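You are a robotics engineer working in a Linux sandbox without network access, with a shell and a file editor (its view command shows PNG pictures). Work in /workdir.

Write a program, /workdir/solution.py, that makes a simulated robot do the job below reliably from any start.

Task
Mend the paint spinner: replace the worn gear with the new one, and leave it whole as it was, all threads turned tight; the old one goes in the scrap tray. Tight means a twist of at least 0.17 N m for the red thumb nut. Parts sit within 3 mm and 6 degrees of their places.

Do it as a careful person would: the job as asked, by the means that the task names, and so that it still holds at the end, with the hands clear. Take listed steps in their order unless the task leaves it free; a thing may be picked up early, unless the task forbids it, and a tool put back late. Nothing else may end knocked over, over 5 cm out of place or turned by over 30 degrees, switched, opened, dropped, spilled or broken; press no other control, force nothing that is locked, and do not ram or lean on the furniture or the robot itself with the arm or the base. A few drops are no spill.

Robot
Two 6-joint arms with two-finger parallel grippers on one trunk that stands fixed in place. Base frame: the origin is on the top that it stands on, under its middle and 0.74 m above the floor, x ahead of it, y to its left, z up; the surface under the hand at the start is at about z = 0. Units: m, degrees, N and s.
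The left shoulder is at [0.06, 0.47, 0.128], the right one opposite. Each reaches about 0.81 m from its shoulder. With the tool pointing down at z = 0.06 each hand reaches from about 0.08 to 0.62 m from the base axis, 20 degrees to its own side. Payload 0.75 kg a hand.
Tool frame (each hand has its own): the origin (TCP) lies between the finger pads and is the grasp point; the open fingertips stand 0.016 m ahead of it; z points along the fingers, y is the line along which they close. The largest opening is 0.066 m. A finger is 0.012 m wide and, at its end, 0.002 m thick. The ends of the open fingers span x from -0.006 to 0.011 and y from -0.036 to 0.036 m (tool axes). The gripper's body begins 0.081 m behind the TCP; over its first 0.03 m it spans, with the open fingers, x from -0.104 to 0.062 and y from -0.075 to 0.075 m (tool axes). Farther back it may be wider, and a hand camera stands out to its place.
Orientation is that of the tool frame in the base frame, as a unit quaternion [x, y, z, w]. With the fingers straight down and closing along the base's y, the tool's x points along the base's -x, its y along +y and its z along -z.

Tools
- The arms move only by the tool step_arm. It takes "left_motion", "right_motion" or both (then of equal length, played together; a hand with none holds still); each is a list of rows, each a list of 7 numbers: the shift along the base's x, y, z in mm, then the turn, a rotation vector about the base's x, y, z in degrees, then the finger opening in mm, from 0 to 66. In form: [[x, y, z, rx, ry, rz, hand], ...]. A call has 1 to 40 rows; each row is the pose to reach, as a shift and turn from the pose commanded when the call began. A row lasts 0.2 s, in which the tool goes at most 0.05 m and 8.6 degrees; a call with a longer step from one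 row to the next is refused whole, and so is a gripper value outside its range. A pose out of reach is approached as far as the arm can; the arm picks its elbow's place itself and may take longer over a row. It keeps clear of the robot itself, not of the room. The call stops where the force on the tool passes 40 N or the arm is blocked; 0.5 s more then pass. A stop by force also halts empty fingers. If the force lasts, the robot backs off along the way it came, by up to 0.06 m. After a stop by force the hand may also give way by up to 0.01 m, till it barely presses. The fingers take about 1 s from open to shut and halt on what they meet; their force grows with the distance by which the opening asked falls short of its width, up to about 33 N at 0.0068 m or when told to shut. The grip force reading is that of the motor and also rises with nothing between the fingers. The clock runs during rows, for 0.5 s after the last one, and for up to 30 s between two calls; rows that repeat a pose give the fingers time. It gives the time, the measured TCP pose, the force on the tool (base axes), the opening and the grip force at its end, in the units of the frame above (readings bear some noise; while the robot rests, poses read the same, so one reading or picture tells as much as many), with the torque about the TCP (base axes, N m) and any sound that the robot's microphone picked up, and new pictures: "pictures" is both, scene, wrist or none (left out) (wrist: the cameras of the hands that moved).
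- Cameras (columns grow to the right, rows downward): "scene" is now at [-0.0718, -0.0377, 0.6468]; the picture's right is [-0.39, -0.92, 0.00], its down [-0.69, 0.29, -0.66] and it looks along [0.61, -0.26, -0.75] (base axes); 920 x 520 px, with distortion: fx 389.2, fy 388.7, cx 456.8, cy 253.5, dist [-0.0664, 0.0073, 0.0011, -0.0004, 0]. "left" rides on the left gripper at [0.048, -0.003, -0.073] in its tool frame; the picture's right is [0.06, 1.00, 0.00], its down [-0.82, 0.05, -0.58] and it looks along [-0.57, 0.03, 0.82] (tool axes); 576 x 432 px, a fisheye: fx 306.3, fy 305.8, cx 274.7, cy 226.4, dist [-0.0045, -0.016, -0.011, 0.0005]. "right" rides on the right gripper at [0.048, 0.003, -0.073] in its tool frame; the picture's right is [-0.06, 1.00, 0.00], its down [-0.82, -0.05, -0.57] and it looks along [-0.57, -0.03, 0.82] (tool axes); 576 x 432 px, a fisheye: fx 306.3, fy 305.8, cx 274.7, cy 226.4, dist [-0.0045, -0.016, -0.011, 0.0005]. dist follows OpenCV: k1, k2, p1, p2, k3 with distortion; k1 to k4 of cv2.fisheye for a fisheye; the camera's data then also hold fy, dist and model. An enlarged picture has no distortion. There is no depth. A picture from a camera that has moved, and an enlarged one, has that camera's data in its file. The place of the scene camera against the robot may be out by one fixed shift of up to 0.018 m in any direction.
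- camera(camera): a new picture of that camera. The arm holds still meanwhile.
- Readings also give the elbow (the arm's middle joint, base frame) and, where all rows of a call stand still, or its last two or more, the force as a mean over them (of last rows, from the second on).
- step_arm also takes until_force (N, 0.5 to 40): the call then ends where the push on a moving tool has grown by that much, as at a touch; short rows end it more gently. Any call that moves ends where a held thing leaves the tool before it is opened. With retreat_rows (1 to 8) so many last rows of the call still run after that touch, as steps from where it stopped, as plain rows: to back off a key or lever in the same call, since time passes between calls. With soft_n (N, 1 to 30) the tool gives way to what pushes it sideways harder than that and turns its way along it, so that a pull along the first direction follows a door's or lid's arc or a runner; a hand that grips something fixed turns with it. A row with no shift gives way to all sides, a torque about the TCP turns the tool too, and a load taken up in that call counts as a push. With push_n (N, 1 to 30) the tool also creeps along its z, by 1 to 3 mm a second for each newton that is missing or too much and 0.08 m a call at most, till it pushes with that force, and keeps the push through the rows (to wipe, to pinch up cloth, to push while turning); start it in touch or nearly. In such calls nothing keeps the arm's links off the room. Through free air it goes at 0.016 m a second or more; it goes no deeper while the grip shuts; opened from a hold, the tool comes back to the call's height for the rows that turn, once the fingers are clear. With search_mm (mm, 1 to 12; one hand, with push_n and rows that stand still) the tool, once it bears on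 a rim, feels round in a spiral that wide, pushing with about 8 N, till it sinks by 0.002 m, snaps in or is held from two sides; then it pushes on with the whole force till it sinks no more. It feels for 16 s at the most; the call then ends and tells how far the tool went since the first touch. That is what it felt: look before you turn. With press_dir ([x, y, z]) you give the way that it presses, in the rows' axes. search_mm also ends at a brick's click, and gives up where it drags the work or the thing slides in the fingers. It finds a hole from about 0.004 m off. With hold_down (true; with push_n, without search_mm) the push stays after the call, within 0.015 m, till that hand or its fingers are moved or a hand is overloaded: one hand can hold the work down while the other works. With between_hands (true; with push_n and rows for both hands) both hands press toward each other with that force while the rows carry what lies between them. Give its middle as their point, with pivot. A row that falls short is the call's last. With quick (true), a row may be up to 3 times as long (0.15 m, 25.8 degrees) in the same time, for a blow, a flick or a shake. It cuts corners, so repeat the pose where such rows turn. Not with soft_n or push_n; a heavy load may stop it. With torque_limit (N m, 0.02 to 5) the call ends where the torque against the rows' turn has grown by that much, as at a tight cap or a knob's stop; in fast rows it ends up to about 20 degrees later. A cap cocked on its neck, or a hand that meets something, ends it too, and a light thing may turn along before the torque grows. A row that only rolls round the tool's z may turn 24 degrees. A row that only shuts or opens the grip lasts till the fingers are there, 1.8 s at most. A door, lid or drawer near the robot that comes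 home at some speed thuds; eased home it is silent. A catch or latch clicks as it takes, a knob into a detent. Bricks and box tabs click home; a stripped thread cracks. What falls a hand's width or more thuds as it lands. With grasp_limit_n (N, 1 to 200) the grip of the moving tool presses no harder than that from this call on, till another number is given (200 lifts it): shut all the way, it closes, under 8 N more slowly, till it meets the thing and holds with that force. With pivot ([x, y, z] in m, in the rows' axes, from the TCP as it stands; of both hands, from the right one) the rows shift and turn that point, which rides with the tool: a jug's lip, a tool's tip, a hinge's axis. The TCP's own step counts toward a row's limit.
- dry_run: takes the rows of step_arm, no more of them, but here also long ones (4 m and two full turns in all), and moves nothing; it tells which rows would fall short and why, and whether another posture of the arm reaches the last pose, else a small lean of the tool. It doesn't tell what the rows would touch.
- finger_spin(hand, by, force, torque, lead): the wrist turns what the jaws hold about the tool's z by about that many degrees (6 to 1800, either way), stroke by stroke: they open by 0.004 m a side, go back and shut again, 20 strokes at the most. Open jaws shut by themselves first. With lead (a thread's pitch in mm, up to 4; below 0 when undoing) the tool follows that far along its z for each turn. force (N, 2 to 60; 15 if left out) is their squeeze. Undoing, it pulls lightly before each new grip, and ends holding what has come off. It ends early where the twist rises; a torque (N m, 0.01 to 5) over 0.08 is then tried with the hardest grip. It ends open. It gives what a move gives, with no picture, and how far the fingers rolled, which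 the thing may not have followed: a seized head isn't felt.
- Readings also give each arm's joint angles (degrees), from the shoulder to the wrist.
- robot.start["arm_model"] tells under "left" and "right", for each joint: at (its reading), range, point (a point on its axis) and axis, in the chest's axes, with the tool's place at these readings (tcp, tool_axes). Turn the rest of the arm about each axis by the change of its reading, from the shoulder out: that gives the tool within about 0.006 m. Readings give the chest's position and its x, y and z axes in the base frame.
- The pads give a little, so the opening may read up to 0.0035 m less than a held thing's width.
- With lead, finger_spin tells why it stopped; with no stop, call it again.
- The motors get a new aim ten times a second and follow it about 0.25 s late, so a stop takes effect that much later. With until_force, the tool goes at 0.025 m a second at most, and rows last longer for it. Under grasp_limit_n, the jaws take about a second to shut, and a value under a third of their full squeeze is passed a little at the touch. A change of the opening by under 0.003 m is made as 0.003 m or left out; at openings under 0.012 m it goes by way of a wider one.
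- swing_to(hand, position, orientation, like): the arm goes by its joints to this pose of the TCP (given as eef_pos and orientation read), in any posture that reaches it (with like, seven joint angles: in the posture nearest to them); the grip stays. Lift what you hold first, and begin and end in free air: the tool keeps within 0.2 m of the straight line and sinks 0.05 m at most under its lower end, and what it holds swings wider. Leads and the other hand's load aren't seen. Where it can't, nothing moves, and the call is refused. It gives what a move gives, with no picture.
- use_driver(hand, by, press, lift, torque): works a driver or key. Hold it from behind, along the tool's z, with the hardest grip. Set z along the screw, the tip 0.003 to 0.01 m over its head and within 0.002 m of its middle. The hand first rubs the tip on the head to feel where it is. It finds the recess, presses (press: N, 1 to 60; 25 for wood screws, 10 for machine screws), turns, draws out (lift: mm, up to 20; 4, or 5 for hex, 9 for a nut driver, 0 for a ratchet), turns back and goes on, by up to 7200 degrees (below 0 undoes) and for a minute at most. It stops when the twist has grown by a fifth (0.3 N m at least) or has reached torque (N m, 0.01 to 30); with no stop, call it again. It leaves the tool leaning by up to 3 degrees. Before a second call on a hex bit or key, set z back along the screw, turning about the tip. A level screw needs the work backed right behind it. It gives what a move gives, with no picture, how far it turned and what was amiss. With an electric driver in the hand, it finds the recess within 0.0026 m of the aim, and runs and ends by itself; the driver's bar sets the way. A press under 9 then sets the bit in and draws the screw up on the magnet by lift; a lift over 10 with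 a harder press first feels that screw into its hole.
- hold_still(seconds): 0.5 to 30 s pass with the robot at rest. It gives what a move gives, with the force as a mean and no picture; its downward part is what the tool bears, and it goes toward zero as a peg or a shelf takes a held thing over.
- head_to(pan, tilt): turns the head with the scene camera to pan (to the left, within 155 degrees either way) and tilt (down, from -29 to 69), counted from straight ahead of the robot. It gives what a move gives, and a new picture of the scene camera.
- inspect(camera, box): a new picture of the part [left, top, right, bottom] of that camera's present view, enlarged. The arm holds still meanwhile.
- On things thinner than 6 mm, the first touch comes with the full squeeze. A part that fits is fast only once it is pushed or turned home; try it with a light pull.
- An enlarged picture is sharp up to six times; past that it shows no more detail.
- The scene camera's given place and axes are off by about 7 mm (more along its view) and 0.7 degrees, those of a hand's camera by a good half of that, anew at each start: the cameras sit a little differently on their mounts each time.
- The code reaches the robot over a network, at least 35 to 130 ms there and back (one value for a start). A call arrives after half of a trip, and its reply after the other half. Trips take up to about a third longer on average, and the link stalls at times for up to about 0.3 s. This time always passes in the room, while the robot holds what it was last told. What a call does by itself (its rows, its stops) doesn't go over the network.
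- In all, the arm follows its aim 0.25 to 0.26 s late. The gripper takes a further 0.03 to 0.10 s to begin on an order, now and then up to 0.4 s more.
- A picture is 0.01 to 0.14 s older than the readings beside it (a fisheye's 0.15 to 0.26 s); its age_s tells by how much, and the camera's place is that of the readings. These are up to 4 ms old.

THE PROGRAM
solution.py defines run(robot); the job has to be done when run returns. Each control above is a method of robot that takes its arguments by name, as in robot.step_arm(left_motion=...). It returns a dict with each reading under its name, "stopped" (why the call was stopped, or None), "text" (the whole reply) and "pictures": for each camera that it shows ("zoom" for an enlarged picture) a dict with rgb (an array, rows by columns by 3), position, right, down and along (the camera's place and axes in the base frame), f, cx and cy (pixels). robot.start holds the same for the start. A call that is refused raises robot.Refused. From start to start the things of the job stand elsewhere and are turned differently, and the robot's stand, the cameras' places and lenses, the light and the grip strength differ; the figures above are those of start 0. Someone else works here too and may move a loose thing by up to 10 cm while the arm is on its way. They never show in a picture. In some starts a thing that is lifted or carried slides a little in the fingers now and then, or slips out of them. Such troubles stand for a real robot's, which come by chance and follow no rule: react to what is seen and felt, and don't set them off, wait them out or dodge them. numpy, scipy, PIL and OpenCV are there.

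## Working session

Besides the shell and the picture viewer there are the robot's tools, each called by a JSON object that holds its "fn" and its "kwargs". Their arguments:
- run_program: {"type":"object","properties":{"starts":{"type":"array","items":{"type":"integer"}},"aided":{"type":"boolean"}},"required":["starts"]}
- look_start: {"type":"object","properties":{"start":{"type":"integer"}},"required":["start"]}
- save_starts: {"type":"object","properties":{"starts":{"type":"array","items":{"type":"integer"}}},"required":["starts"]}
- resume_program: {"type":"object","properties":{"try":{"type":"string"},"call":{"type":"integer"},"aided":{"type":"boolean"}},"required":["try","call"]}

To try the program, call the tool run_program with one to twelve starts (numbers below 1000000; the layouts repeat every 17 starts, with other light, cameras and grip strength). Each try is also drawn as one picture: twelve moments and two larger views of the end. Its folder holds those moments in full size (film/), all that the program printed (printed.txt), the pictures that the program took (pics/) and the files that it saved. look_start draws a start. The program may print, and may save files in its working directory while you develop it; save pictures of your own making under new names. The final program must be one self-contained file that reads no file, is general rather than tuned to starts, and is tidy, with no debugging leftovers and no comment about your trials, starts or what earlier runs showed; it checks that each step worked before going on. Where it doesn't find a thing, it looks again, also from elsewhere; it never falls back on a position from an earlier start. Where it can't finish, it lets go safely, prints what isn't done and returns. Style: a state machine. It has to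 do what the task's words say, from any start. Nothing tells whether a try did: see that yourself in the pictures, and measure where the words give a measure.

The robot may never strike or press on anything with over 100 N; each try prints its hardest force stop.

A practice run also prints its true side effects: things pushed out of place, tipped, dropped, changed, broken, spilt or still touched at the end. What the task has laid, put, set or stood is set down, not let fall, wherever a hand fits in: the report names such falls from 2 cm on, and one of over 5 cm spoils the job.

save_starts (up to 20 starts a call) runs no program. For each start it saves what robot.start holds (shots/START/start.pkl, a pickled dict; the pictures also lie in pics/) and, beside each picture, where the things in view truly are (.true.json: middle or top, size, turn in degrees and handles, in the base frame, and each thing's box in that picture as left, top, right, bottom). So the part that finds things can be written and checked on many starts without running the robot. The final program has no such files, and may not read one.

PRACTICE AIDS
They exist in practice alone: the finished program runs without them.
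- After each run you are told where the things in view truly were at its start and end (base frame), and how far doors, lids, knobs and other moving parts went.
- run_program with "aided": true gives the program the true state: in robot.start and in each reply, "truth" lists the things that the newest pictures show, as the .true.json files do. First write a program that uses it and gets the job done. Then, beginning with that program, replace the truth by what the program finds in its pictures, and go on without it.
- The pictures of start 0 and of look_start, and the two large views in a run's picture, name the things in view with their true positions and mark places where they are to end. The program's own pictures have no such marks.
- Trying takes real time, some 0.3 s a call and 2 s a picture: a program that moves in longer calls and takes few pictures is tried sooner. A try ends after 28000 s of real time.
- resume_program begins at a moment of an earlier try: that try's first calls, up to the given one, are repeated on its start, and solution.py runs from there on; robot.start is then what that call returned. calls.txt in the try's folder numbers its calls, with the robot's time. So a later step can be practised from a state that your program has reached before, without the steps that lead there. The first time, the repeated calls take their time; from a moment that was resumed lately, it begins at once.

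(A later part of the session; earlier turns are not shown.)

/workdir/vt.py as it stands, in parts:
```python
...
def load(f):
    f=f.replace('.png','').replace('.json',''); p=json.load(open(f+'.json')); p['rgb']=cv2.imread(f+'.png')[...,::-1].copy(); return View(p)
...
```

```bash
cd /workdir && cat src/d_arm* src/e_job*
```

```text
# ------------------------------------------------------------------------------------------ arm

class Setback(Exception):
    """A step did not work out."""


class Arm:
    """One arm with its camera. The joints sag and stick, so each command leads the wanted pose by that much."""

    JOINTS = [0, 1, 3, 4, 5, 6]
    SHAKE = np.array([.7, 1.1, .9, .5, .6, .8])
    HAND = 200          # from the wrist to the TCP
    STRETCH = 565       # the farthest that the wrist is sent from the shoulder
    FOLD = 195          # the nearest that the wrist is sent to the shoulder's upright axis

    def __init__(self, robot, side):
        start, model = robot.start, robot.start['arm_model'][side]
        chest = frame(start['chest axes'], start['chest position'])
        self.robot, self.side = robot, side
        self.zero = np.array(model['at'])[self.JOINTS]
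        self.points = apply(chest, 1000 * np.array(model['point'])[self.JOINTS])
        self.axes = np.array(model['axis'])[self.JOINTS] @ chest[:3, :3].T
        self.home = chest @ frame(model['tool_axes'], model['tcp'])
        self.shoulder = self.points[1]
        self.offset = np.zeros(6)       # how far the joints truly stand from their readings
        self.read(start)
        self.goal = self.command = self.pose
        self.goal_joints, self.slack, self.trim = self.joints, np.zeros(6), np.zeros(6)
        self.opening = 66
        self.lens = View(start['pictures'][side])
        self.mount = inv(self.pose) @ self.lens.pose

    # kinematics

    def forward(self, joints):
        """The tool's pose at these joint angles, and how it changes with each of them."""
        T, points, axes = np.eye(4), [], []
        turns = Rotation.from_rotvec(self.axes * (joints - self.zero)[:, None], degrees=True).as_matrix()
        for point, axis, turn in zip(self.points, self.axes, turns):
            points.append(apply(T, point))
            axes.append(T[:3, :3] @ axis)
            T = T @ np.block([[turn, (point - turn @ point)[:, None]], [np.eye(4)[3]]])
        T = T @ self.home
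        return T, np.c_[np.radians(np.cross(axes, T[:3, 3] - points)), axes].T

    def inverse(self, T, seed=None):
        """The joint angles for a pose, with the elbow up."""
        waist = self.bearing(T)
        joints = np.array([waist, 20, 80, 0, 80, wrap(waist + 180 - heading(T[:3, 0]))] if seed is None else seed)
        for _ in range(40):
            here, slopes = self.forward(joints)
            miss = gap(T, here)
            if abs(miss).max() < 1e-3:
                break
            change = np.linalg.solve(slopes.T @ slopes + 1e-3 * np.eye(6), slopes.T @ miss)
            joints = joints + change * min(1, 15 / abs(change).max())
        return joints

    def bearing(self, T):
        return heading(T[:3, 3] - self.shoulder)

    def reach(self, T):
        return norm((T[:3, 3] - self.shoulder)[:2])

    def swung(self, T, rise):
        """The pose that the shoulder alone makes of T in raising it by so much."""
        turn = np.cross(T[:3, 3] - self.shoulder, [0, 0, 1]) * np.degrees(rise / self.reach(T) ** 2)
        return pose(*self.shoulder, *turn) @ pose(*-self.shoulder) @ T

    def leaned(self, T):
        """T with the fingers leaning outward or inward as far as it takes to reach it."""
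        axis = np.cross(T[:3, 3] - self.shoulder, UP) / self.reach(T)
        for lean in sorted(span(50, 1), key=abs):
            L = moved(T, turn=axis * lean)
            wrist = apply(L, [0, 0, -self.HAND]) - self.shoulder
            if norm(wrist) < self.STRETCH and norm(wrist[:2]) > self.FOLD:
                return L
        raise Setback('a place is out of reach')

    # commands

    def read(self, reply):
        side = self.side
        tool = frame(Rotation.from_quat(reply[f'{side}_orientation']).as_matrix().T, reply[f'{side}_eef_pos'])
        self.joints = self.inverse(tool, np.array(reply[f'{side}_joint angles'])[self.JOINTS]) + self.offset
        self.pose = self.forward(self.joints)[0]
        self.width = 1000 * reply[f'{side}_width']
        self.twist = -self.pose[:3, 2] @ reply[f'{side}_wrist_torque']

    def lead(self, shake=0):
        """The command that brings the joints to their goal against sag and friction."""
        reach = self.reach(self.goal) / 1000
        sag = np.array([0, 3.1 * reach - .35, .55, 0, 0, 0]) - self.trim
        friction = np.array([.28, 1.7 * reach, .5, .17, .22, .35])
        return self.forward(self.goal_joints - self.offset - sag + friction * self.slack + shake)[0]

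    def aim(self, joints):
        self.slack = np.clip(self.slack + (joints - self.goal_joints) / .12, -1, 1)
        self.goal_joints, self.goal = joints, self.forward(joints)[0]
        return self.lead()

    def path(self, T, step):
        """The commands for a way to T that curves round the shoulder, in rows of at most step mm."""
        first, last = self.goal_joints, self.inverse(T)
        start, end = (np.array([self.bearing(P), self.reach(P), P[2, 3]]) for P in (self.goal, T))
        length = norm((end - start) * [np.radians(max(start[1], end[1])), 1, 1])
        turn = max(norm(gap(T, self.goal)[3:]), abs((last - first) @ [-1, 0, 0, 0, 0, 1]))
        count, commands = int(np.ceil(max(length / step, turn / 6.5, 1))), []
        for share in np.arange(1, count + 1) / count:
            bearing, reach, height = start + share * (end - start)
            between = self.forward(first + share * (last - first))[0]
            between[:3, 3] = apply(pose(*self.shoulder[:2], rz=bearing), [reach, 0, height])
            commands.append(self.aim(self.inverse(between, self.goal_joints)))
        return commands

    def call(self, control, command, **arguments):
        """Runs a control that ends on this command. If it fails, the next move sets out from where the arm stands."""
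        try:
            reply = control(**arguments)
        except self.robot.Refused as refusal:
            trouble = f'refused: {refusal}'
        else:
            self.read(reply)
            trouble = reply['stopped'] or 'out of reach' in reply['text'] and 'the arm has fallen short'
            self.command = self.forward(self.joints - self.offset)[0] if trouble else command
        if trouble:
            self.aim(self.joints)
            raise Setback(trouble)

    def play(self, rows, command, **options):
        motion = [[*map(float, row), float(self.opening)] for row in rows]
        self.call(self.robot.step_arm, command, **{f'{self.side}_motion': motion}, **options)

    def send(self, commands, **options):
        if len(commands) > 24:
            self.send(commands[:-24], **options)
        first, *rows = (gap(C, self.command) for C in commands[-24:])
        count = int(max(norm(first[:3]) / 48, norm(first[3:]) / 8.4)) + 1
        self.play([first * (k + 1) / count for k in range(count)] + rows, commands[-1], **options)

    # moves

    def swing(self, T):
        """Goes to T by the joints, which also sets the tracked command anew."""
        self.trim[:] = 0
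        command = self.aim(self.inverse(T))
        self.call(self.robot.swing_to, command, hand=self.side, position=(command[:3, 3] / 1000).tolist(),
                  orientation=Rotation.from_matrix(command[:3, :3]).as_quat().tolist(),
                  like=np.insert(self.goal_joints, 2, 0).tolist())

    def move(self, *poses, step=35):
        """Goes through the poses and comes to rest without straining against the joints' friction."""
        commands = [C for T in poses for C in self.path(T, step)]
        self.slack[:] = 0
        self.send(commands + commands[-1:] + [self.lead()] * 2)

    def press(self, T, step=4):
        """Goes toward T and keeps pushing if something is in the way."""
        self.send(self.path(T, step))

    def sink(self, height, step=4):
        """Presses down to this height by the shoulder alone, so that no other joint starts to slip."""
        self.press(self.swung(self.goal, height - self.goal[2, 3]), step)

    def borne(self):
        """Whether something keeps the tool from coming down."""
        return self.pose[2, 3] > self.goal[2, 3] + 3.5

    def relax(self):
        """Stays where the tool is, pushing on nothing."""
        self.aim(self.joints)
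        self.slack[:] = 0
        self.send([self.lead()])

    def settle(self, T, step=25):
        """Goes to T and shakes the joints loose, so that they come to rest in the middle of their friction."""
        commands = self.path(T, step)
        self.slack[:] = 0
        shakes = [self.lead(self.SHAKE * (1 - .08 * k) * (-1) ** k) for k in range(10)]
        self.send(commands + shakes + [self.lead()] * 2)
        if norm(gap(self.pose, self.goal)[:3]) > 15:
            raise Setback('the hand is held up')
        self.trim = np.clip(self.trim + .4 * np.clip(self.goal_joints - self.joints, -.6, .6), -2, 2)

    def roll(self, to, advance=0., **options):
        """Turns the last joint alone to this angle, while the tool advances along its axis."""
        by, axis = to - self.goal_joints[5], self.command[:3, 2]
        shares = np.linspace(0, 1, int(np.ceil(abs(by) / 24 + .01)) + 1)[1:]
        self.goal, command = (T @ pose(z=advance, rz=by) for T in (self.goal, self.command))
        self.goal_joints = self.inverse(self.goal, [*self.goal_joints[:5], to])
        self.play([np.r_[axis * advance, axis * by] * share for share in shares], command, **options)

    def grip(self, opening, force=20):
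        self.opening = opening
        self.send([self.command], grasp_limit_n=force)

    # camera

    def calibrate(self, sights):
        """Fits the wrist's offsets and the camera's mount to sights of a level thing: (joints, pose as seen)."""
        def places(v):
            return [self.forward(joints + np.r_[0, 0, 0, v[:3]])[0] @ pose(*v[3:9]) @ self.mount @ seen
                    for joints, seen in sights]

        def misses(v):
            level = pose(*v[9:12], rz=v[12])
            return np.concatenate([v[:9] / [2, 2, 3, 5, 5, .1, .6, .6, .6],
                                   *[gap(T, level) / np.repeat([.15, .06], 3) for T in places(v)]])

        first = places(np.zeros(9))[0]
        best = least_squares(misses, np.r_[np.zeros(9), first[:3, 3], heading(first[:3, 0])]).x
        self.mount = pose(*best[3:9]) @ self.mount
        self.offset[3:] += best[:3]
        self.joints = self.joints + np.r_[0, 0, 0, best[:3]]
        self.aim(self.joints)
        self.pose = self.goal
        view = self.look(apply(self.pose, [(0, -46, 16), (0, 46, 16)]))
        view.hidden[:] = 0
        shifts = np.array(list(product(span(1.5, .5), span(1, .5), span(20, .5)))) @ self.pose[:3, :3].T
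        (fingers, _), = view.peaks([self.pose], shifts, FINGER_TIPS, .4)
        fingers = inv(self.pose) @ view.fit(fingers, FINGER_TIPS, [.3, .3, 3, .05, .05, .05])
        self.mount = pose(z=-fingers[2, 3]) @ self.mount

    def look(self, points=None):
        """A view from the hand: enlarged round these points, or whole."""
        if points is None:
            view = View(self.robot.camera(camera=self.side)['pictures'][self.side])
        else:
            self.lens.pose = self.pose @ self.mount
            uv = self.lens.project(points)
            half = np.clip(np.ptp(uv, axis=0).max() / 2, 50, 200)
            middle = np.clip((uv.min(0) + uv.max(0)) / 2, half, self.lens.size - half)
            box = np.r_[middle - half, middle + half].astype(int).tolist()
            view = View(self.robot.inspect(camera=self.side, box=box)['pictures']['zoom'])
        view.pose = self.pose @ self.mount
        for hull in finger_hulls(self.width):
            view.hide(apply(self.pose, hull))
        return view

# ------------------------------------------------------------------------------------------ job

class State(Enum):
    SURVEY = auto()
    CALIBRATE = auto()
    DRAW_NEAR = auto()
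    UNSCREW = auto()
    PICK = auto()
    PARK = auto()
    SCRAP = auto()
    FIT = auto()
    SCREW_ON = auto()
    TIGHTEN = auto()
    PUT_BACK = auto()
    LEAVE = auto()
    RECOVER = auto()
    GIVE_UP = auto()
    DONE = auto()


class Job:
    """The state machine. Each state is a method that checks its own result and returns the next state."""

    WORK_REACH = 515    # the farthest from the shoulder that the hand works upright over the spinner
    STROKE = 160        # how far the last joint turns either way on the nut
    THREAD = 6          # the length of the nut's thread, with a pitch of 1
    TIGHT = .17         # the least twist in N m that counts as tight
    CLEAR = 127         # how high over the board the tool travels
    PATIENCE = 14       # how many setbacks it puts up with
    POLE = (-60, 0)     # the robot's own neck
    FIELD = (330, -130)  # the middle of the part of the table that it searches

    def __init__(self, robot):
        self.robot, self.arm = robot, Arm(robot, 'right')
        self.plan = [(NUT, State.PARK), (PLATTER, State.PARK), (BRIDGE, State.PARK), (BLACK, State.PARK),
                     (WORN, State.SCRAP), (NEW, State.FIT), (BLACK, State.FIT), (BRIDGE, State.FIT),
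                     (PLATTER, State.FIT), (NUT, State.FIT)]
        self.mounted = {WORN, BLACK, BRIDGE, PLATTER, NUT}
        self.place = {}             # where each loose thing was last seen
        self.held = None            # the thing in the hand
        self.hold = None            # its pose in the tool's frame
        self.board = None
        self.origin = None          # where the spinner belongs
        self.scene_shift = np.zeros(3)
        self.level = 8              # the height of the board's top
        self.failed = None          # the state of the last setback
        self.retried = False        # whether the held part has been tried twice in this grip

    def run(self):
        state, setbacks = State.SURVEY, 0
        while state is not State.DONE:
            try:
                state = getattr(self, state.name.lower())()
            except (Setback, self.robot.Refused) as setback:
                print(f'{state.name}: {setback}')
                setbacks += 1
                self.failed = self.failed if state is State.RECOVER else state
                state = State.RECOVER if setbacks <= self.PATIENCE else State.GIVE_UP

    # states

    def survey(self):
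        """Gets both arms out of the way and finds the things from the head."""
        Arm(self.robot, 'left').swing(down(250, 330, 220, 150))
        self.arm.swing(self.rest())
        for pan, tilt in (-15, 60), (-35, 55), (5, 55):
            view = self.overview(pan, tilt)
            heights = {PLATTER: self.level + PLATTER.seat[1], NEW: self.level, TRAY: self.level}
            found = {thing: spot(view, thing, pose(*self.FIELD, z), 300) for thing, z in heights.items()}
            turns = [pose(*self.FIELD, rz=a) for a in span(8, 1)]
            (self.board, score), = view.peaks(turns, level_grid(200, 4), BOARD_RIM, 3)
            if all(found.values()) and score > .4:
< truncated lines 313-480 >
...e(self.rest())
        print('The spinner is mended.')
        return State.DONE

    def recover(self):
        """Gets the hand clear after a setback, and tells which state to go on with."""
        arm = self.arm
        if self.held and arm.width < self.held.width - 4:
            self.note_loss()
        if self.held:
            self.rise(5)
        else:
            self.let_go()
        arm.swing(arm.goal)
        if not self.held:
            return State.PICK if self.failed in (State.PARK, State.SCRAP, State.FIT) else self.failed
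        if self.failed is State.FIT and self.retried:
            return self.regrip()
        self.retried = True
        return self.plan[0][1]

    def give_up(self):
        """Sets down what the hand holds, gets clear and tells what is left to do."""
        with suppress(Setback, self.robot.Refused):
            if self.held and self.arm.width > self.held.width - 4:
                self.lay_down(self.free_place(self.held))
            self.let_go()
            self.arm.move(self.rest())
        left = [f'{then.name.lower()} the {thing.name}' for thing, then in self.plan]
        left += ['tighten the nut'] * (self.failed not in (State.PUT_BACK, State.LEAVE))
        if self.origin is not None and norm(self.place[self.marker][:2, 3] - self.origin) > 32:
            left += ['put the spinner back']
        print('Not done: ' + ', '.join(left or ['move the hand clear']) + '.')
        return State.DONE

    # the spinner

    @property
    def marker(self):
        """The thing that shows where the spinner is."""
        return PLATTER if PLATTER in self.mounted else BASE

    def find_spinner(self):
        """Measures the spinner. If someone else has moved it, it belongs where they put it."""
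        last = self.place[self.marker]
        jump = (self.find(self.marker) - last)[:2, 3]
        if norm(jump) > 30:
            self.origin += jump
        return self.place[self.marker]

    def on_spinner(self, T):
        return norm((T - self.place[self.marker])[:2, 3]) < BASE.radius

    def seat(self, thing):
        """The thing's place in the spinner."""
        return self.place[self.marker] @ pose(thing.seat[0], 0, thing.seat[1] - self.marker.seat[1])

    def nut_rise(self):
        """How far the nut stands above the platter's hub."""
        platter = self.measure(PLATTER, self.place[PLATTER])
        return (inv(platter) @ self.measure(NUT, self.place[NUT]))[2, 3] - PLATTER.height

    def reach_for_nut(self, roll):
        """Brings the open fingers round the nut on its spindle, with the last joint at this roll."""
        self.find_spinner()
        self.reach_for(NUT, self.grasp_pose(NUT, self.measure(NUT, self.seat(NUT), spread=12), roll), .8)

    def work_place(self):
        """A spot on the board within reach to which the spinner has a free way."""
        here, shoulder = self.place[PLATTER][:2, 3], self.arm.shoulder[:2]
        places = here + level_grid(200, 5)[:, :2]
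        places = places[norm(places - shoulder, axis=1) < self.WORK_REACH - 10]
        room = [self.over_board(places) - 10, self.WORK_REACH + 70 - norm(places - shoulder, axis=1)]
        for thing, share in product((NEW, TRAY), (.5, 1)):
            between = here + share * (places - here)
            room.append(norm(between - self.place[thing][:2, 3], axis=1) - thing.radius - 25)
        return places[np.argmax(np.minimum(np.min(room, 0), 95) - .05 * norm(places - here, axis=1))]

    def slide(self, to):
        """Slides the whole spinner by the platter's hub. The arm gives way most sideways, so there it leads most."""
        arm, here = self.arm, self.place[PLATTER]
        far = max(here, moved(here, np.r_[to - here[:2, 3], 0]), key=arm.reach)
        self.reach_for(PLATTER, moved(self.grasp_pose(PLATTER, far), (here - far)[:3, 3] + [0, 0, 2]), 2.5)
        self.close_on(PLATTER, 25)
        grasp, hold, lead = arm.goal, inv(arm.pose) @ self.place[PLATTER], 25
        for _ in range(12):
            before, left = arm.pose, np.r_[to - self.place[PLATTER][:2, 3], 0]
            if norm(left) < 10:
                break
            way, sideways = left / norm(left), np.cross(UP, before[:3, 3] - arm.shoulder) / arm.reach(before)
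            push = way * min(norm(left) + 5, 40) + sideways * (way @ sideways) * lead
            try:
                arm.press(moved(grasp, (before - grasp)[:3, 3] * [1, 1, 0] + push), step=8)
            finally:
                self.place[PLATTER] = arm.pose @ hold
            if norm(gap(arm.pose, before)[:2]) < 4:
                lead = min(lead + 8, 50)
        self.let_go()

    # finding

    def measure(self, thing, *guesses, view=None, spread=8):
        """Measures a thing near one of the guesses with the hand's camera, and notes its place."""
        view = view or self.arm.look(thing.hull(guesses[0], spread))
        if self.held not in (None, thing):
            view.hide(self.held.hull(self.arm.pose @ self.hold, 2))
        T = locate(view, thing, guesses, spread)
        if T is None:
            raise Setback(f'the {thing.name} is not where it should be')
        self.place[thing] = T
        return T

    def find(self, thing):
        """Brings the hand over a thing and measures it, looking around for it if need be."""
        for guess in self.guesses(thing):
            if 130 < self.arm.reach(guess) < 680 and norm(guess[:2, 3] - self.POLE) > 125:
                self.travel(self.grasp_pose(thing, guess))
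                with suppress(Setback):
                    return self.measure(thing, guess, spread=30)
        raise Setback(f'the {thing.name} is nowhere to be seen')

    def guesses(self, thing):
        """Where the thing may be: its last place, then what the head sees, then what the hand sees from high up."""
        arm, last = self.arm, self.place[thing]
        yield last
        heights = [last[2, 3], self.level][:1 + (last[2, 3] > self.level + 12)]
        middles = [pose(*last[:2, 3], height, rz=heading(last[:3, 0])) for height in heights]
        arm.move(self.rest())
        x, y = last[:2, 3] - self.POLE
        view = self.overview(heading([x, y]), min(65, heading([np.hypot(x, y), 650])))
        for middle in middles:
            yield from spot(view, thing, middle, 200)
        for yaw in arm.bearing(last) + np.array([180, 90, 270]):
            self.rise()
            arm.move(arm.leaned(down(*last[:2, 3], 230, yaw) @ pose(x=90)))
            view = arm.look()
            for middle in middles:
                yield from spot(view, thing, middle, 160, count=2)

    def overview(self, pan, tilt):
        view = View(self.robot.head_to(pan=float(pan), tilt=float(tilt))['pictures']['scene'])
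        view.pose = moved(view.pose, self.scene_shift)
        return view

    def over_board(self, places):
        """How far inside the board's rim these places lie."""
        local = apply(inv(self.board), np.c_[places, np.zeros(len(places))])
        return (abs(BOARD_RIM[:, :2]).max(0) - abs(local[:, :2])).min(1)

    def obstacles(self, thing):
        """Discs that cover the other things and the robot's own feet."""
        discs = [disc for other, T in self.place.items() if other is not thing for disc in other.discs(T)]
        return discs + [(self.POLE, 110), (self.arm.shoulder[:2], 110)]

    def free_place(self, thing):
        """A flat spot near the spinner with room for the thing, and none that a big part will need."""
        places, shoulder = level_grid(400, 10)[:, :2] + [250, -150], self.arm.shoulder[:2]
        on_board, reach = self.over_board(places) > 0, norm(places - shoulder, axis=1)
        detour = norm(places - self.place[self.marker][:2, 3], axis=1)
        taken = self.obstacles(thing)

        def merit(part, yaw):
            room = [reach - 190, 520 - reach, norm(places - self.POLE, axis=1) - 190]
            for offset, radius in part.discs(pose(rz=yaw)):
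                at = places + offset
                room += [np.where(on_board, 35 + self.over_board(at), 15 - self.over_board(at)) - radius,
                         at[:, 0] + 70 - radius, 500 - at[:, 0] - radius, at[:, 1] + 590 - radius]
                room += [norm(at - middle, axis=1) - size - radius for middle, size in taken]
            return np.minimum(np.min(room, 0), 40) - .03 * detour

        bigger = [part for part in (PLATTER, BRIDGE) if part in self.mounted and part.radius > thing.radius]
        for part in bigger + [thing]:
            yaw = max(-90, 180, key=lambda turn: merit(part, turn).max())
            best = merit(part, yaw).argmax()
            T = pose(*places[best], self.level - 8 * (not on_board[best]), rz=yaw)
            taken += part.discs(T)
        return T

    # handling

    def rest(self):
        return down(*self.arm.shoulder[:2] + [230, 10], 230, 180)

    def grasp_pose(self, thing, T, roll=0):
        """The tool's pose that holds the thing at T: along the thing's x, or with the last joint at this roll."""
        arm = self.arm
        pads = T @ pose(z=thing.tips + 4)
        if thing in (PLATTER, NUT) or thing.period < 180 and not self.on_spinner(T):
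            pads = facing(pads, arm.bearing(T) + 180 - roll)
        pads = raised(arm.leaned(raised(pads @ pose(rx=180), 30)), -30)
        return pads @ pose(-thing.aside, 0, -12)

    def roomy_grasp(self, thing, T):
        """The grasp of the thing at T, rolled if the open fingers would come too near to something else."""
        def cramp(G):
            fingers = apply(G, [(0, side * (thing.width / 2 + 35), 0) for side in (-1, 1)])[:, :2]
            return max(0, *(size - norm(fingers - middle, axis=1).min() for middle, size in self.obstacles(thing)))

        rolls = [0] if self.on_spinner(T) else [0, 90, 45, -45]
        return min((self.grasp_pose(thing, T, roll) for roll in rolls), key=cramp)

    def above(self, T):
        return self.arm.leaned(T @ pose(z=min(0, T[2, 3] - self.level - self.CLEAR)))

    def rise(self, step=20):
        way = self.level + self.CLEAR - self.arm.goal[2, 3]
        if way > 10:
            self.arm.move(self.arm.leaned(raised(self.arm.goal, way)), step=step)

    def travel(self, T):
        """Goes over everything to a pose above T."""
        self.rise()
        self.arm.move(self.above(T))

    def home_in(self, T, look_again, height, leeway, lever=0):
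        """Comes to rest where the shoulder alone will lower the tool into T, which look_again measures anew."""
        arm = self.arm

        def miss():
            off = gap(T, arm.swung(arm.pose, T[2, 3] - arm.pose[2, 3]))
            return max(norm(off[:2]) + lever * np.radians(abs(off[5])) / 2, norm(off[3:5]) * leeway)

        for attempt in range(20):
            arm.settle(arm.swung(T, height))
            enough = leeway * (1 + attempt / 15)
            if attempt == 0 or miss() < enough:
                T = look_again()
                if miss() < enough:
                    return T
        raise Setback('the hand does not come to rest on its mark')

    def reach_for(self, thing, G, leeway):
        """Brings the open fingers round the thing, into the pose G."""
        arm = self.arm
        offset = inv(self.place[thing]) @ G
        arm.opening = thing.width + 22
        self.travel(G)
        hover = thing.height - thing.tips + 6
        G = self.home_in(G, lambda: self.measure(thing, self.place[thing]) @ offset, hover, leeway)
        arm.sink(G[2, 3] + 1, step=6)
        for _ in range(3):
            if G[2, 3] + 1 < arm.pose[2, 3] < arm.goal[2, 3] + 7:
                arm.sink(arm.goal[2, 3] + G[2, 3] - arm.pose[2, 3])
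        if arm.pose[2, 3] > G[2, 3] + 3:
            raise Setback(f'the fingers do not get round the {thing.name}')
        arm.relax()

    def close_on(self, thing, force=20):
        self.arm.grip(0, force)
        if not -3 < self.arm.width - thing.width < 2:
            raise Setback(f'the fingers have not got the {thing.name}')

    def feel_hold(self):
        if self.arm.width < self.held.width - 4:
            raise Setback(f'the {self.held.name} has slipped out')

    def note_loss(self):
        """Notes where the thing that has slipped out will have come down."""
        thing, T = self.held, self.arm.pose @ self.hold
        fallen = pose(*T[:2, 3], self.level, rz=heading(T[:3, 0]))
        self.place[thing], self.held = self.seat(thing) if self.on_spinner(T) else fallen, None

    def check_hold(self):
        """Measures how the thing sits in the fingers; it may have tipped about the line between them."""
        thing, arm = self.held, self.arm
        self.feel_hold()
        last, pads = self.place[thing], pose(2.5, 0, 12)
        tipped = [arm.pose @ pads @ pose(ry=pitch) @ inv(pads) @ self.hold for pitch in (0, 9, -9, 18, -18, 27, -27)]
        hold = inv(arm.pose) @ self.measure(thing, *tipped)
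        turn = heading(hold[:3, 0])
        self.place[thing], self.hold = last, hold @ pose(rz=turn - wrap(turn, thing.period))

    def bed(self, seat):
        """Takes the held part down its pin until its seat bears it, rocking it where teeth or posts hold it up."""
        thing, arm = self.held, self.arm
        lowest, stalls = np.inf, 0
        while stalls < 6:
            height = (inv(seat) @ arm.pose @ self.hold)[2, 3]
            stalls = stalls + 1 if height > lowest - 1.5 else 0
            if height < (2.5 if stalls else 1) and arm.borne():
                return
            if height < -4:
                break
            rock = np.degrees(2 / thing.radius) * (-1) ** stalls * (stalls > 0 and height > 1)
            arm.press(seat @ pose(z=max(height - 10, min(height, 0) - 5), rz=rock) @ inv(self.hold))
            lowest = min(lowest, height)
        raise Setback(f'the {thing.name} does not come down on its seat')

    def lay_down(self, place):
        """Carries the held thing to this place and lowers it until it is borne."""
        thing, arm = self.held, self.arm
        self.travel(place @ inv(self.hold))
        with suppress(Setback):
            self.check_hold()
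        self.feel_hold()
        T = place @ inv(self.hold)
        arm.move(raised(T, 9))
        for height in range(5, -22, -3):
            before = arm.pose[2, 3]
            arm.press(raised(T, height))
            if before - arm.pose[2, 3] < 1.3 and arm.borne():
                return self.let_go()
        raise Setback(f'nothing bears the {thing.name}')

    def let_go(self):
        arm = self.arm
        arm.relax()
        if self.held:
            self.place[self.held], self.held = arm.pose @ self.hold, None
        arm.grip(min(66, arm.width + 22))
        self.rise()

    def regrip(self):
        """Has the held part laid down and taken afresh."""
        self.plan.insert(0, (self.held, State.PARK))
        return State.PARK

    def next_part(self):
        self.plan.pop(0)
        return State.PICK if self.plan else State.SCREW_ON


def run(robot):
    Job(robot).run()
```

```bash
cd /workdir && cat src/z_dev*; cat build.sh; cat dev.json; cat vt.py; python3 -c "
import json,glob
for f in sorted(glob.glob('shots/*/pics/000_scene.true.json'),key=lambda f:int(f.split('/')[1])):
    d={t['name']:t for t in json.load(open(f))['things']}
    b=d.get('brown work board'); s=int(f.split('/')[1])
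    print(s,s%17,b and (b['centre'],b['size'],b['yaw']), [ (k,d[k]['centre'][:2]) for k in ('paint spinner base','new gear','scrap tray') if k in d], [k for k in d if k not in ('paint spinner base','new gear','scrap tray','brown work board','grey platter','red thumb nut','spinner scrap','leaflet')])
"
```

```text
# ======================= dev only =======================
import pickle, os, time, io, json
np.set_printoptions(precision=2, suppress=True, linewidth=200)
CFG = json.load(open('/workdir/dev.json'))
THINGS = {t.name: t for t in (BASE, NUT, PLATTER, BRIDGE, BLACK, WORN, NEW, TRAY)}
T0 = time.time()
class Spy:
    def __init__(s, robot, start=None, n=0):
        s.r = robot; s.start = start or robot.start; s.n = n; s.Refused = robot.Refused; s.last = s.start; s.truth = {}
    def __getattr__(s, name):
        def f(**kw):
            s.n += 1
            r = getattr(s.r, name)(**kw)
            if 'clock' in r and 'right_width' in r: s.last = r
            for t in r.get('truth') or []: s.truth[t['name']] = t
            odd = [l for l in r['text'].split('\n') if l.split(':')[0] not in r and l.strip()] if name in ('step_arm', 'swing_to') else []
            snd = {k: v for k, v in r.items() if 'sound' in k or 'hear' in k}
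            odd += [l for l in r['text'].split('\n') if 'reach' in l]
            if r.get('stopped') or odd or snd: log('!!', name, r.get('stopped'), odd[:3], snd)
            return r
        return f
SPY = None
def log(*a): print(f'[{SPY.n} {SPY.last["clock"]:.0f}s]', *a, flush=True)
def desc(T): return 'None' if T is None else '%s tilt %s yaw %.1f' % (T[:3, 3].round(1), (T[:2, 2] * 57.3).round(1), heading(T[:3, 0]))
def draw(v, T, M):
    im = v.rgb[..., ::-1].copy(); im[v.hidden > 0] = im[v.hidden > 0] // 2 + np.uint8([60, 0, 60])
    _, u, n, ok = v.trace(T, M); ok &= v.shows(u)[0]
    for p in u[ok]: cv2.circle(im, tuple(int(x) for x in p * 16), 16, (0, 255, 0), -1, cv2.LINE_AA, 4)
    return im
_locate = locate
def locate(view, thing, guesses, spread):
    least, thing.least = thing.least, 0
    t = time.process_time(); T = _locate(view, thing, guesses, spread); guess = guesses[0]; thing.least = least
    E = join(thing.fine, *thing.rims); m = 0 if T is None else np.sqrt(view.match(T, thing.fine if spread > 8 else E) * view.match(T, E))
    log('  see', thing.name, 'm %.2f' % m, desc(T), 'd', None if T is None else (T - guess)[:3, 3].round(1), '%.1fs' % (time.process_time() - t))
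    tag = f'v{SPY.n:04d}_{thing.name.split()[0]}'
    cv2.imwrite(tag + '.png', view.rgb[..., ::-1])
    pickle.dump(({k: v for k, v in view.__dict__.items() if k not in ('log', 'rgb', 'hidden')}, np.packbits(view.hidden), thing.name, guess, spread, guesses, T), open(tag + '.pkl', 'wb'))
    return T if m >= least else None
def traced(cls, name, after):
    f = getattr(cls, name)
    def g(self, *a, **k):
        try: return f(self, *a, **k)
        finally: after(self, *a, **k)
    setattr(cls, name, g)
def armlog(tag):
    def g(arm, *a, **k):
        r = SPY.last
        log('   ', tag, arm.pose[:3, 3].round(1), 'e', gap(arm.pose, arm.goal), 'w %.1f' % arm.width, 'F', r['right_ft_force'], *(['q7 %.1f tw %.2f' % (arm.joints[5], arm.twist)] if tag in ('roll', 'grip') else []))
    return g
for _n in ('settle', 'press', 'roll', 'grip', 'move'): traced(Arm, _n, armlog(_n))
traced(Job, 'check_hold', lambda j: log('  hold', desc(j.hold @ pose(rx=180))))
traced(Job, 'calibrate', lambda j: log('  mount', j.arm.mount[:3, 3], 'offset', j.arm.offset[3:], 'scene', j.scene_shift, 'board', desc(j.board)))
class Pk(pickle.Pickler):
    def persistent_id(s, o):
        if isinstance(o, Thing): return ('T', o.name)
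        if isinstance(o, State): return ('S', o.name)
        if isinstance(o, Spy): return ('R', '')
class Un(pickle.Unpickler):
    def persistent_load(s, p): return THINGS[p[1]] if p[0] == 'T' else State[p[1]] if p[0] == 'S' else SPY
def save(job, state):
    arm = dict(job.arm.__dict__); arm['lens'] = dict(job.arm.lens.__dict__, log=None, rgb=None, hidden=None)
    Pk(open(f'ck{SPY.n:04d}.pkl', 'wb')).dump((dict(job.__dict__, arm=None), arm, state, SPY.n))
for _s in State:
    def _wrap(s):
        f = getattr(Job, s.name.lower(), None)
        def g(job):
            log('STATE', s.name, job.plan[0][0].name if job.plan else '', 'real %.0f' % (time.time() - T0)); save(job, s)
            if [s.name, len(job.plan)] == CFG.get('stop'): return State.DONE
            return f(job)
        if f: setattr(Job, s.name.lower(), g)
    _wrap(_s)
def run(robot):
    global SPY
    for k, v in CFG.get('const', {}).items(): setattr(Job, k, v)
    SPY = Spy(robot)
    if CFG.get('resume'):
        d, a, state, SPY.n = Un(open(CFG['resume'], 'rb')).load()
        job = Job.__new__(Job); job.__dict__.update(d); job.arm = Arm.__new__(Arm); job.arm.__dict__.update(a)
        job.arm.lens = View.__new__(View); job.arm.lens.__dict__.update(a['lens']); job.__dict__.update(CFG.get('set', {}))
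        job.mounted = set(job.mounted); job.__dict__.setdefault('level', job.__dict__.get('clear', 135) - 127)
        if job.origin is None: job.origin = job.place[job.marker][:2, 3].copy()
        job.arm.read(SPY.hold_still(seconds=.5))
        if CFG.get('script'): return exec(open(CFG['script']).read(), dict(globals(), job=job, arm=job.arm))
        first = Job.survey; Job.survey = lambda j: state
        return job.run()
    job = Job(SPY)
    if CFG.get('script'): return exec(open(CFG['script']).read(), dict(globals(), job=job, arm=job.arm))
    job.run()
#!/bin/bash
# build.sh dev '{json}' | final
cd /workdir
cat src/a_head.py src/b_shapes.py src/c_view.py src/d_arm.py src/e_job.py > solution.py
if [ "$1" = dev ]; then cat src/z_dev.py >> solution.py; echo "${2:-{\}}" > dev.json; fi
python3 -c "import ast;ast.parse(open('solution.py').read())" && wc -l solution.py && cat dev.json
{"script":"/workdir/s2.py"}
import pickle,json,numpy as np,cv2,time
for f in ('a_head','b_shapes','c_view'): exec(open(f'/workdir/src/{f}.py').read())
np.set_printoptions(precision=2,suppress=True,linewidth=170)
def from_cam(d):
    T=d['T']; p=dict(rgb=d['rgb'],right=T[:3,0],down=T[:3,1],along=T[:3,2],position=T[:3,3]/1000,f=d['fx'],fy=d['fy'],cx=d['cx'],cy=d['cy'])
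    if d['model']!='pinhole': p.update(model=d['model'],dist=d['dist'])
    return View(p)
def load(f):
    f=f.replace('.png','').replace('.json',''); p=json.load(open(f+'.json')); p['rgb']=cv2.imread(f+'.png')[...,::-1].copy(); return View(p)
def draw(v,T,M,k=1.3,col=(0,255,0),im=None):
    if im is None:
        im=v.rgb[...,::-1].copy(); im[v.hidden>0]=im[v.hidden>0]//2+np.uint8([60,0,60])
        im=cv2.resize(im,None,fx=k,fy=k,interpolation=cv2.INTER_CUBIC)
    _,u,n,ok=v.trace(T,M); ok&=v.shows(u)[0]
    for p in u[ok]: cv2.circle(im,tuple(int(x) for x in ((p+.5)*k-.5)*16),16,col,-1,cv2.LINE_AA,4)
    return im
def tile(ims,cols,out='view/s.png',k=1):
    h=max(i.shape[0] for i in ims); w=max(i.shape[1] for i in ims); S=np.zeros((-(-len(ims)//cols)*h,cols*w,3),np.uint8)
    for j,i in enumerate(ims): S[j//cols*h:j//cols*h+i.shape[0],j%cols*w:j%cols*w+i.shape[1]]=i
    cv2.imwrite('/workdir/'+out,cv2.resize(S,None,fx=k,fy=k,interpolation=cv2.INTER_AREA))
def desc(T): return '%s tilt %s yaw %.1f'%(T[:3,3],T[:2,2]*57.3,heading(T[:3,0]))
def bundle(views,Ts,model,g0,gs,prior,reaches):
    g=np.array(g0,float); V=np.zeros((len(views),6)); m=len(g)
    for reach in reaches:
        obs=[]
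        for v,T,x in zip(views,Ts,V):
            M=model(g); _,u,n,ok=v.trace(T@pose(*x),M); ok&=v.shows(u)[0]; obs.append((ok,)+v.edges(T@pose(*x),M,reach))
        def f(x):
            M=model(x[:m]); r=[]
            for k,(v,T,(ok,_,u,n,_,w)) in enumerate(zip(views,Ts,obs)):
                y=x[m+6*k:m+6*k+6]; e=((v.project(apply(T@pose(*y),M[ok,:3]))-u)*n).sum(1); s=reach/4
                r+=[np.sqrt(w)*np.sign(e)*s*np.sqrt(np.log1p((e/s)**2)),y/prior]
            return np.concatenate(r+[(x[:m]-g0)/gs])
        r=least_squares(f,np.r_[g,V.ravel()],max_nfev=12); g=r.x[:m]; V=r.x[m:].reshape(-1,6)
    print('geom',g,'rms %.3f'%np.sqrt(np.mean(r.fun**2)))
    return g,[T@pose(*v) for T,v in zip(Ts,V)]
O=[(n,T,from_cam(a),from_cam(b)) for n,T,a,b in pickle.load(open('/workdir/runs/016_start0/out.pkl','rb'))]
0 0 ([0.35, -0.132, 0.004], [0.76, 0.3, 0.008], -90.0) [('paint spinner base', [0.298, -0.077]), ('new gear', [0.44, -0.135]), ('scrap tray', [0.303, -0.295])] []
1 1 ([0.353, -0.048, 0.004], [0.76, 0.3, 0.008], -90.0) [('paint spinner base', [0.408, -0.03]), ('new gear', [0.396, -0.226]), ('scrap tray', [0.371, -0.323])] []
2 2 ([0.338, -0.069, 0.004], [0.76, 0.3, 0.008], -90.0) [('paint spinner base', [0.308, -0.048]), ('new gear', [0.458, -0.072]), ('scrap tray', [0.275, -0.3])] []
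3 3 ([0.342, -0.005, 0.004], [0.76, 0.3, 0.008], -88.0) [('paint spinner base', [0.397, -0.027]), ('new gear', [0.4, -0.162]), ('scrap tray', [0.37, -0.279])] []
4 4 ([0.331, -0.109, 0.004], [0.76, 0.3, 0.008], -91.0) [('paint spinner base', [0.334, -0.03]), ('new gear', [0.38, -0.195]), ('scrap tray', [0.345, -0.384])] []
5 5 ([0.331, -0.091, 0.004], [0.76, 0.3, 0.008], -90.0) [('paint spinner base', [0.324, -0.063]), ('new gear', [0.406, -0.258]), ('scrap tray', [0.353, -0.366])] []
6 6 ([0.332, -0.032, 0.004], [0.76, 0.3, 0.008], -88.0) [('paint spinner base', [0.277, -0.009]), ('new gear', [0.416, -0.181]), ('scrap tray', [0.36, -0.306])] []
7 7 ([0.337, -0.05, 0.004], [0.76, 0.3, 0.008], -92.0) [('paint spinner base', [0.361, 0.034]), ('new gear', [0.402, -0.108]), ('scrap tray', [0.273, -0.184])] []
8 8 ([0.349, -0.055, 0.004], [0.76, 0.3, 0.008], -89.0) [('paint spinner base', [0.308, -0.044]), ('new gear', [0.435, -0.018]), ('scrap tray', [0.335, -0.288])] []
9 9 ([0.328, -0.039, 0.004], [0.76, 0.3, 0.008], -94.0) [('paint spinner base', [0.377, 0.034]), ('new gear', [0.352, -0.132]), ('scrap tray', [0.249, -0.232])] []
10 10 None [('paint spinner base', [0.271, -0.068]), ('new gear', [0.429, -0.192]), ('scrap tray', [0.363, -0.376])] ['orange gear bridge']
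11 11 ([0.347, -0.029, 0.004], [0.76, 0.3, 0.008], -91.0) [('paint spinner base', [0.361, 0.011]), ('new gear', [0.336, -0.131]), ('scrap tray', [0.304, -0.275])] []
12 12 ([0.325, -0.088, 0.004], [0.76, 0.3, 0.008], -89.0) [('paint spinner base', [0.301, -0.031]), ('new gear', [0.338, -0.251]), ('scrap tray', [0.348, -0.362])] ['orange gear bridge', 'worn gear']
13 13 ([0.342, -0.095, 0.004], [0.76, 0.3, 0.008], -91.0) [('paint spinner base', [0.378, -0.043]), ('new gear', [0.38, -0.246]), ('scrap tray', [0.356, -0.37])] []
14 14 ([0.322, -0.083, 0.004], [0.76, 0.3, 0.008], -87.0) [('paint spinner base', [0.363, -0.027]), ('new gear', [0.356, -0.191]), ('scrap tray', [0.313, -0.328])] []
15 15 ([0.331, -0.069, 0.004], [0.76, 0.3, 0.008], -91.0) [('paint spinner base', [0.305, -0.002]), ('new gear', [0.417, -0.163]), ('scrap tray', [0.347, -0.344])] []
16 16 ([0.345, -0.035, 0.004], [0.76, 0.3, 0.008], -91.0) [('paint spinner base', [0.381, 0.01]), ('new gear', [0.332, -0.159]), ('scrap tray', [0.353, -0.276])] []
25 8 ([0.349, -0.056, 0.004], [0.76, 0.3, 0.008], -89.0) [('paint spinner base', [0.308, -0.044]), ('new gear', [0.434, -0.018]), ('scrap tray', [0.334, -0.288])] []
31 14 ([0.322, -0.083, 0.004], [0.76, 0.3, 0.008], -87.0) [('paint spinner base', [0.363, -0.027]), ('new gear', [0.356, -0.191]), ('scrap tray', [0.313, -0.327])] []
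32 15 ([0.331, -0.069, 0.004], [0.76, 0.3, 0.008], -91.0) [('paint spinner base', [0.305, -0.002]), ('new gear', [0.417, -0.163]), ('scrap tray', [0.347, -0.344])] []
33 16 ([0.345, -0.035, 0.004], [0.76, 0.3, 0.008], -91.0) [('paint spinner base', [0.381, 0.011]), ('new gear', [0.332, -0.158]), ('scrap tray', [0.353, -0.276])] []
34 0 ([0.35, -0.132, 0.004], [0.76, 0.3, 0.008], -90.0) [('paint spinner base', [0.298, -0.077]), ('new gear', [0.44, -0.135]), ('scrap tray', [0.303, -0.295])] []
35 1 ([0.353, -0.048, 0.004], [0.76, 0.3, 0.008], -90.0) [('paint spinner base', [0.408, -0.03]), ('new gear', [0.396, -0.226]), ('scrap tray', [0.371, -0.323])] []
36 2 ([0.338, -0.069, 0.004], [0.76, 0.3, 0.008], -90.0) [('paint spinner base', [0.308, -0.048]), ('new gear', [0.458, -0.072]), ('scrap tray', [0.275, -0.3])] []
37 3 ([0.342, -0.005, 0.004], [0.76, 0.3, 0.008], -88.0) [('paint spinner base', [0.397, -0.027]), ('new gear', [0.4, -0.162]), ('scrap tray', [0.37, -0.279])] []
38 4 ([0.331, -0.109, 0.004], [0.76, 0.3, 0.008], -91.0) [('paint spinner base', [0.334, -0.03]), ('new gear', [0.38, -0.195]), ('scrap tray', [0.345, -0.384])] []
39 5 ([0.331, -0.091, 0.004], [0.76, 0.3, 0.008], -90.0) [('paint spinner base', [0.324, -0.063]), ('new gear', [0.406, -0.258]), ('scrap tray', [0.353, -0.366])] []
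40 6 ([0.332, -0.032, 0.004], [0.76, 0.3, 0.008], -88.0) [('paint spinner base', [0.277, -0.009]), ('new gear', [0.416, -0.181]), ('scrap tray', [0.36, -0.306])] []
41 7 ([0.337, -0.05, 0.004], [0.76, 0.3, 0.008], -91.0) [('paint spinner base', [0.361, 0.034]), ('new gear', [0.402, -0.108]), ('scrap tray', [0.273, -0.183])] []
42 8 ([0.349, -0.056, 0.004], [0.76, 0.3, 0.008], -89.0) [('paint spinner base', [0.308, -0.044]), ('new gear', [0.434, -0.018]), ('scrap tray', [0.334, -0.288])] []
43 9 ([0.328, -0.039, 0.004], [0.76, 0.3, 0.008], -94.0) [('paint spinner base', [0.377, 0.034]), ('new gear', [0.352, -0.132]), ('scrap tray', [0.249, -0.232])] []
44 10 ([0.328, -0.103, 0.004], [0.76, 0.3, 0.008], -87.0) [('paint spinner base', [0.271, -0.068]), ('new gear', [0.429, -0.192]), ('scrap tray', [0.363, -0.376])] []
45 11 ([0.347, -0.029, 0.004], [0.76, 0.3, 0.008], -91.0) [('paint spinner base', [0.361, 0.011]), ('new gear', [0.336, -0.131]), ('scrap tray', [0.304, -0.275])] ['orange gear bridge']
46 12 ([0.325, -0.088, 0.004], [0.76, 0.3, 0.008], -89.0) [('paint spinner base', [0.301, -0.031]), ('new gear', [0.338, -0.251]), ('scrap tray', [0.348, -0.362])] []
47 13 ([0.342, -0.095, 0.004], [0.76, 0.3, 0.008], -91.0) [('paint spinner base', [0.378, -0.043]), ('new gear', [0.38, -0.246]), ('scrap tray', [0.356, -0.37])] []
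48 14 ([0.322, -0.083, 0.004], [0.76, 0.3, 0.008], -87.0) [('paint spinner base', [0.363, -0.027]), ('new gear', [0.356, -0.191]), ('scrap tray', [0.313, -0.328])] []
49 15 ([0.331, -0.069, 0.004], [0.76, 0.3, 0.008], -91.0) [('paint spinner base', [0.305, -0.002]), ('new gear', [0.417, -0.163]), ('scrap tray', [0.347, -0.344])] []
50 16 ([0.345, -0.035, 0.004], [0.76, 0.3, 0.008], -91.0) [('paint spinner base', [0.381, 0.01]), ('new gear', [0.332, -0.159]), ('scrap tray', [0.353, -0.276])] []
51 0 ([0.35, -0.132, 0.004], [0.76, 0.3, 0.008], -90.0) [('paint spinner base', [0.298, -0.077]), ('new gear', [0.44, -0.135]), ('scrap tray', [0.303, -0.295])] ['orange gear bridge']
52 1 ([0.353, -0.048, 0.004], [0.76, 0.3, 0.008], -90.0) [('paint spinner base', [0.408, -0.03]), ('new gear', [0.396, -0.226]), ('scrap tray', [0.372, -0.323])] ['orange gear bridge']
53 2 ([0.338, -0.069, 0.004], [0.76, 0.3, 0.008], -90.0) [('paint spinner base', [0.308, -0.048]), ('new gear', [0.458, -0.071]), ('scrap tray', [0.275, -0.3])] []
54 3 ([0.342, -0.005, 0.004], [0.76, 0.3, 0.008], -88.0) [('paint spinner base', [0.397, -0.027]), ('new gear', [0.4, -0.163]), ('scrap tray', [0.37, -0.279])] []
55 4 ([0.331, -0.109, 0.004], [0.76, 0.3, 0.008], -91.0) [('paint spinner base', [0.334, -0.03]), ('new gear', [0.38, -0.195]), ('scrap tray', [0.345, -0.384])] []
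56 5 ([0.331, -0.091, 0.004], [0.76, 0.3, 0.008], -90.0) [('paint spinner base', [0.324, -0.063]), ('new gear', [0.406, -0.258]), ('scrap tray', [0.353, -0.366])] []
57 6 ([0.332, -0.032, 0.004], [0.76, 0.3, 0.008], -88.0) [('paint spinner base', [0.277, -0.009]), ('new gear', [0.416, -0.181]), ('scrap tray', [0.36, -0.306])] []
58 7 ([0.337, -0.05, 0.004], [0.76, 0.3, 0.008], -91.0) [('paint spinner base', [0.361, 0.034]), ('new gear', [0.402, -0.108]), ('scrap tray', [0.273, -0.183])] []
59 8 ([0.349, -0.055, 0.004], [0.76, 0.3, 0.008], -89.0) [('paint spinner base', [0.308, -0.044]), ('new gear', [0.435, -0.018]), ('scrap tray', [0.335, -0.288])] []
60 9 ([0.328, -0.039, 0.004], [0.76, 0.3, 0.008], -94.0) [('paint spinner base', [0.377, 0.034]), ('new gear', [0.352, -0.132]), ('scrap tray', [0.249, -0.232])] []
61 10 ([0.328, -0.103, 0.004], [0.76, 0.3, 0.008], -87.0) [('paint spinner base', [0.271, -0.068]), ('new gear', [0.429, -0.192]), ('scrap tray', [0.363, -0.376])] ['orange gear bridge', 'worn gear']
62 11 ([0.347, -0.029, 0.004], [0.76, 0.3, 0.008], -91.0) [('paint spinner base', [0.361, 0.011]), ('new gear', [0.336, -0.131]), ('scrap tray', [0.304, -0.275])] []
63 12 ([0.325, -0.088, 0.004], [0.76, 0.3, 0.008], -89.0) [('paint spinner base', [0.301, -0.031]), ('new gear', [0.338, -0.251]), ('scrap tray', [0.348, -0.362])] []
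64 13 ([0.342, -0.095, 0.004], [0.76, 0.3, 0.008], -91.0) [('paint spinner base', [0.378, -0.043]), ('new gear', [0.38, -0.246]), ('scrap tray', [0.356, -0.371])] []
65 14 ([0.322, -0.083, 0.004], [0.76, 0.3, 0.008], -87.0) [('paint spinner base', [0.363, -0.027]), ('new gear', [0.356, -0.191]), ('scrap tray', [0.313, -0.328])] []
66 15 ([0.331, -0.069, 0.004], [0.76, 0.3, 0.008], -91.0) [('paint spinner base', [0.305, -0.002]), ('new gear', [0.417, -0.163]), ('scrap tray', [0.347, -0.344])] []
67 16 ([0.345, -0.035, 0.004], [0.76, 0.3, 0.008], -91.0) [('paint spinner base', [0.381, 0.01]), ('new gear', [0.332, -0.159]), ('scrap tray', [0.353, -0.276])] []
68 0 ([0.35, -0.132, 0.004], [0.76, 0.3, 0.008], -90.0) [('paint spinner base', [0.298, -0.077]), ('new gear', [0.44, -0.135]), ('scrap tray', [0.303, -0.295])] ['orange gear bridge']
69 1 ([0.353, -0.048, 0.004], [0.76, 0.3, 0.008], -90.0) [('paint spinner base', [0.408, -0.03]), ('new gear', [0.396, -0.226]), ('scrap tray', [0.371, -0.323])] []
```

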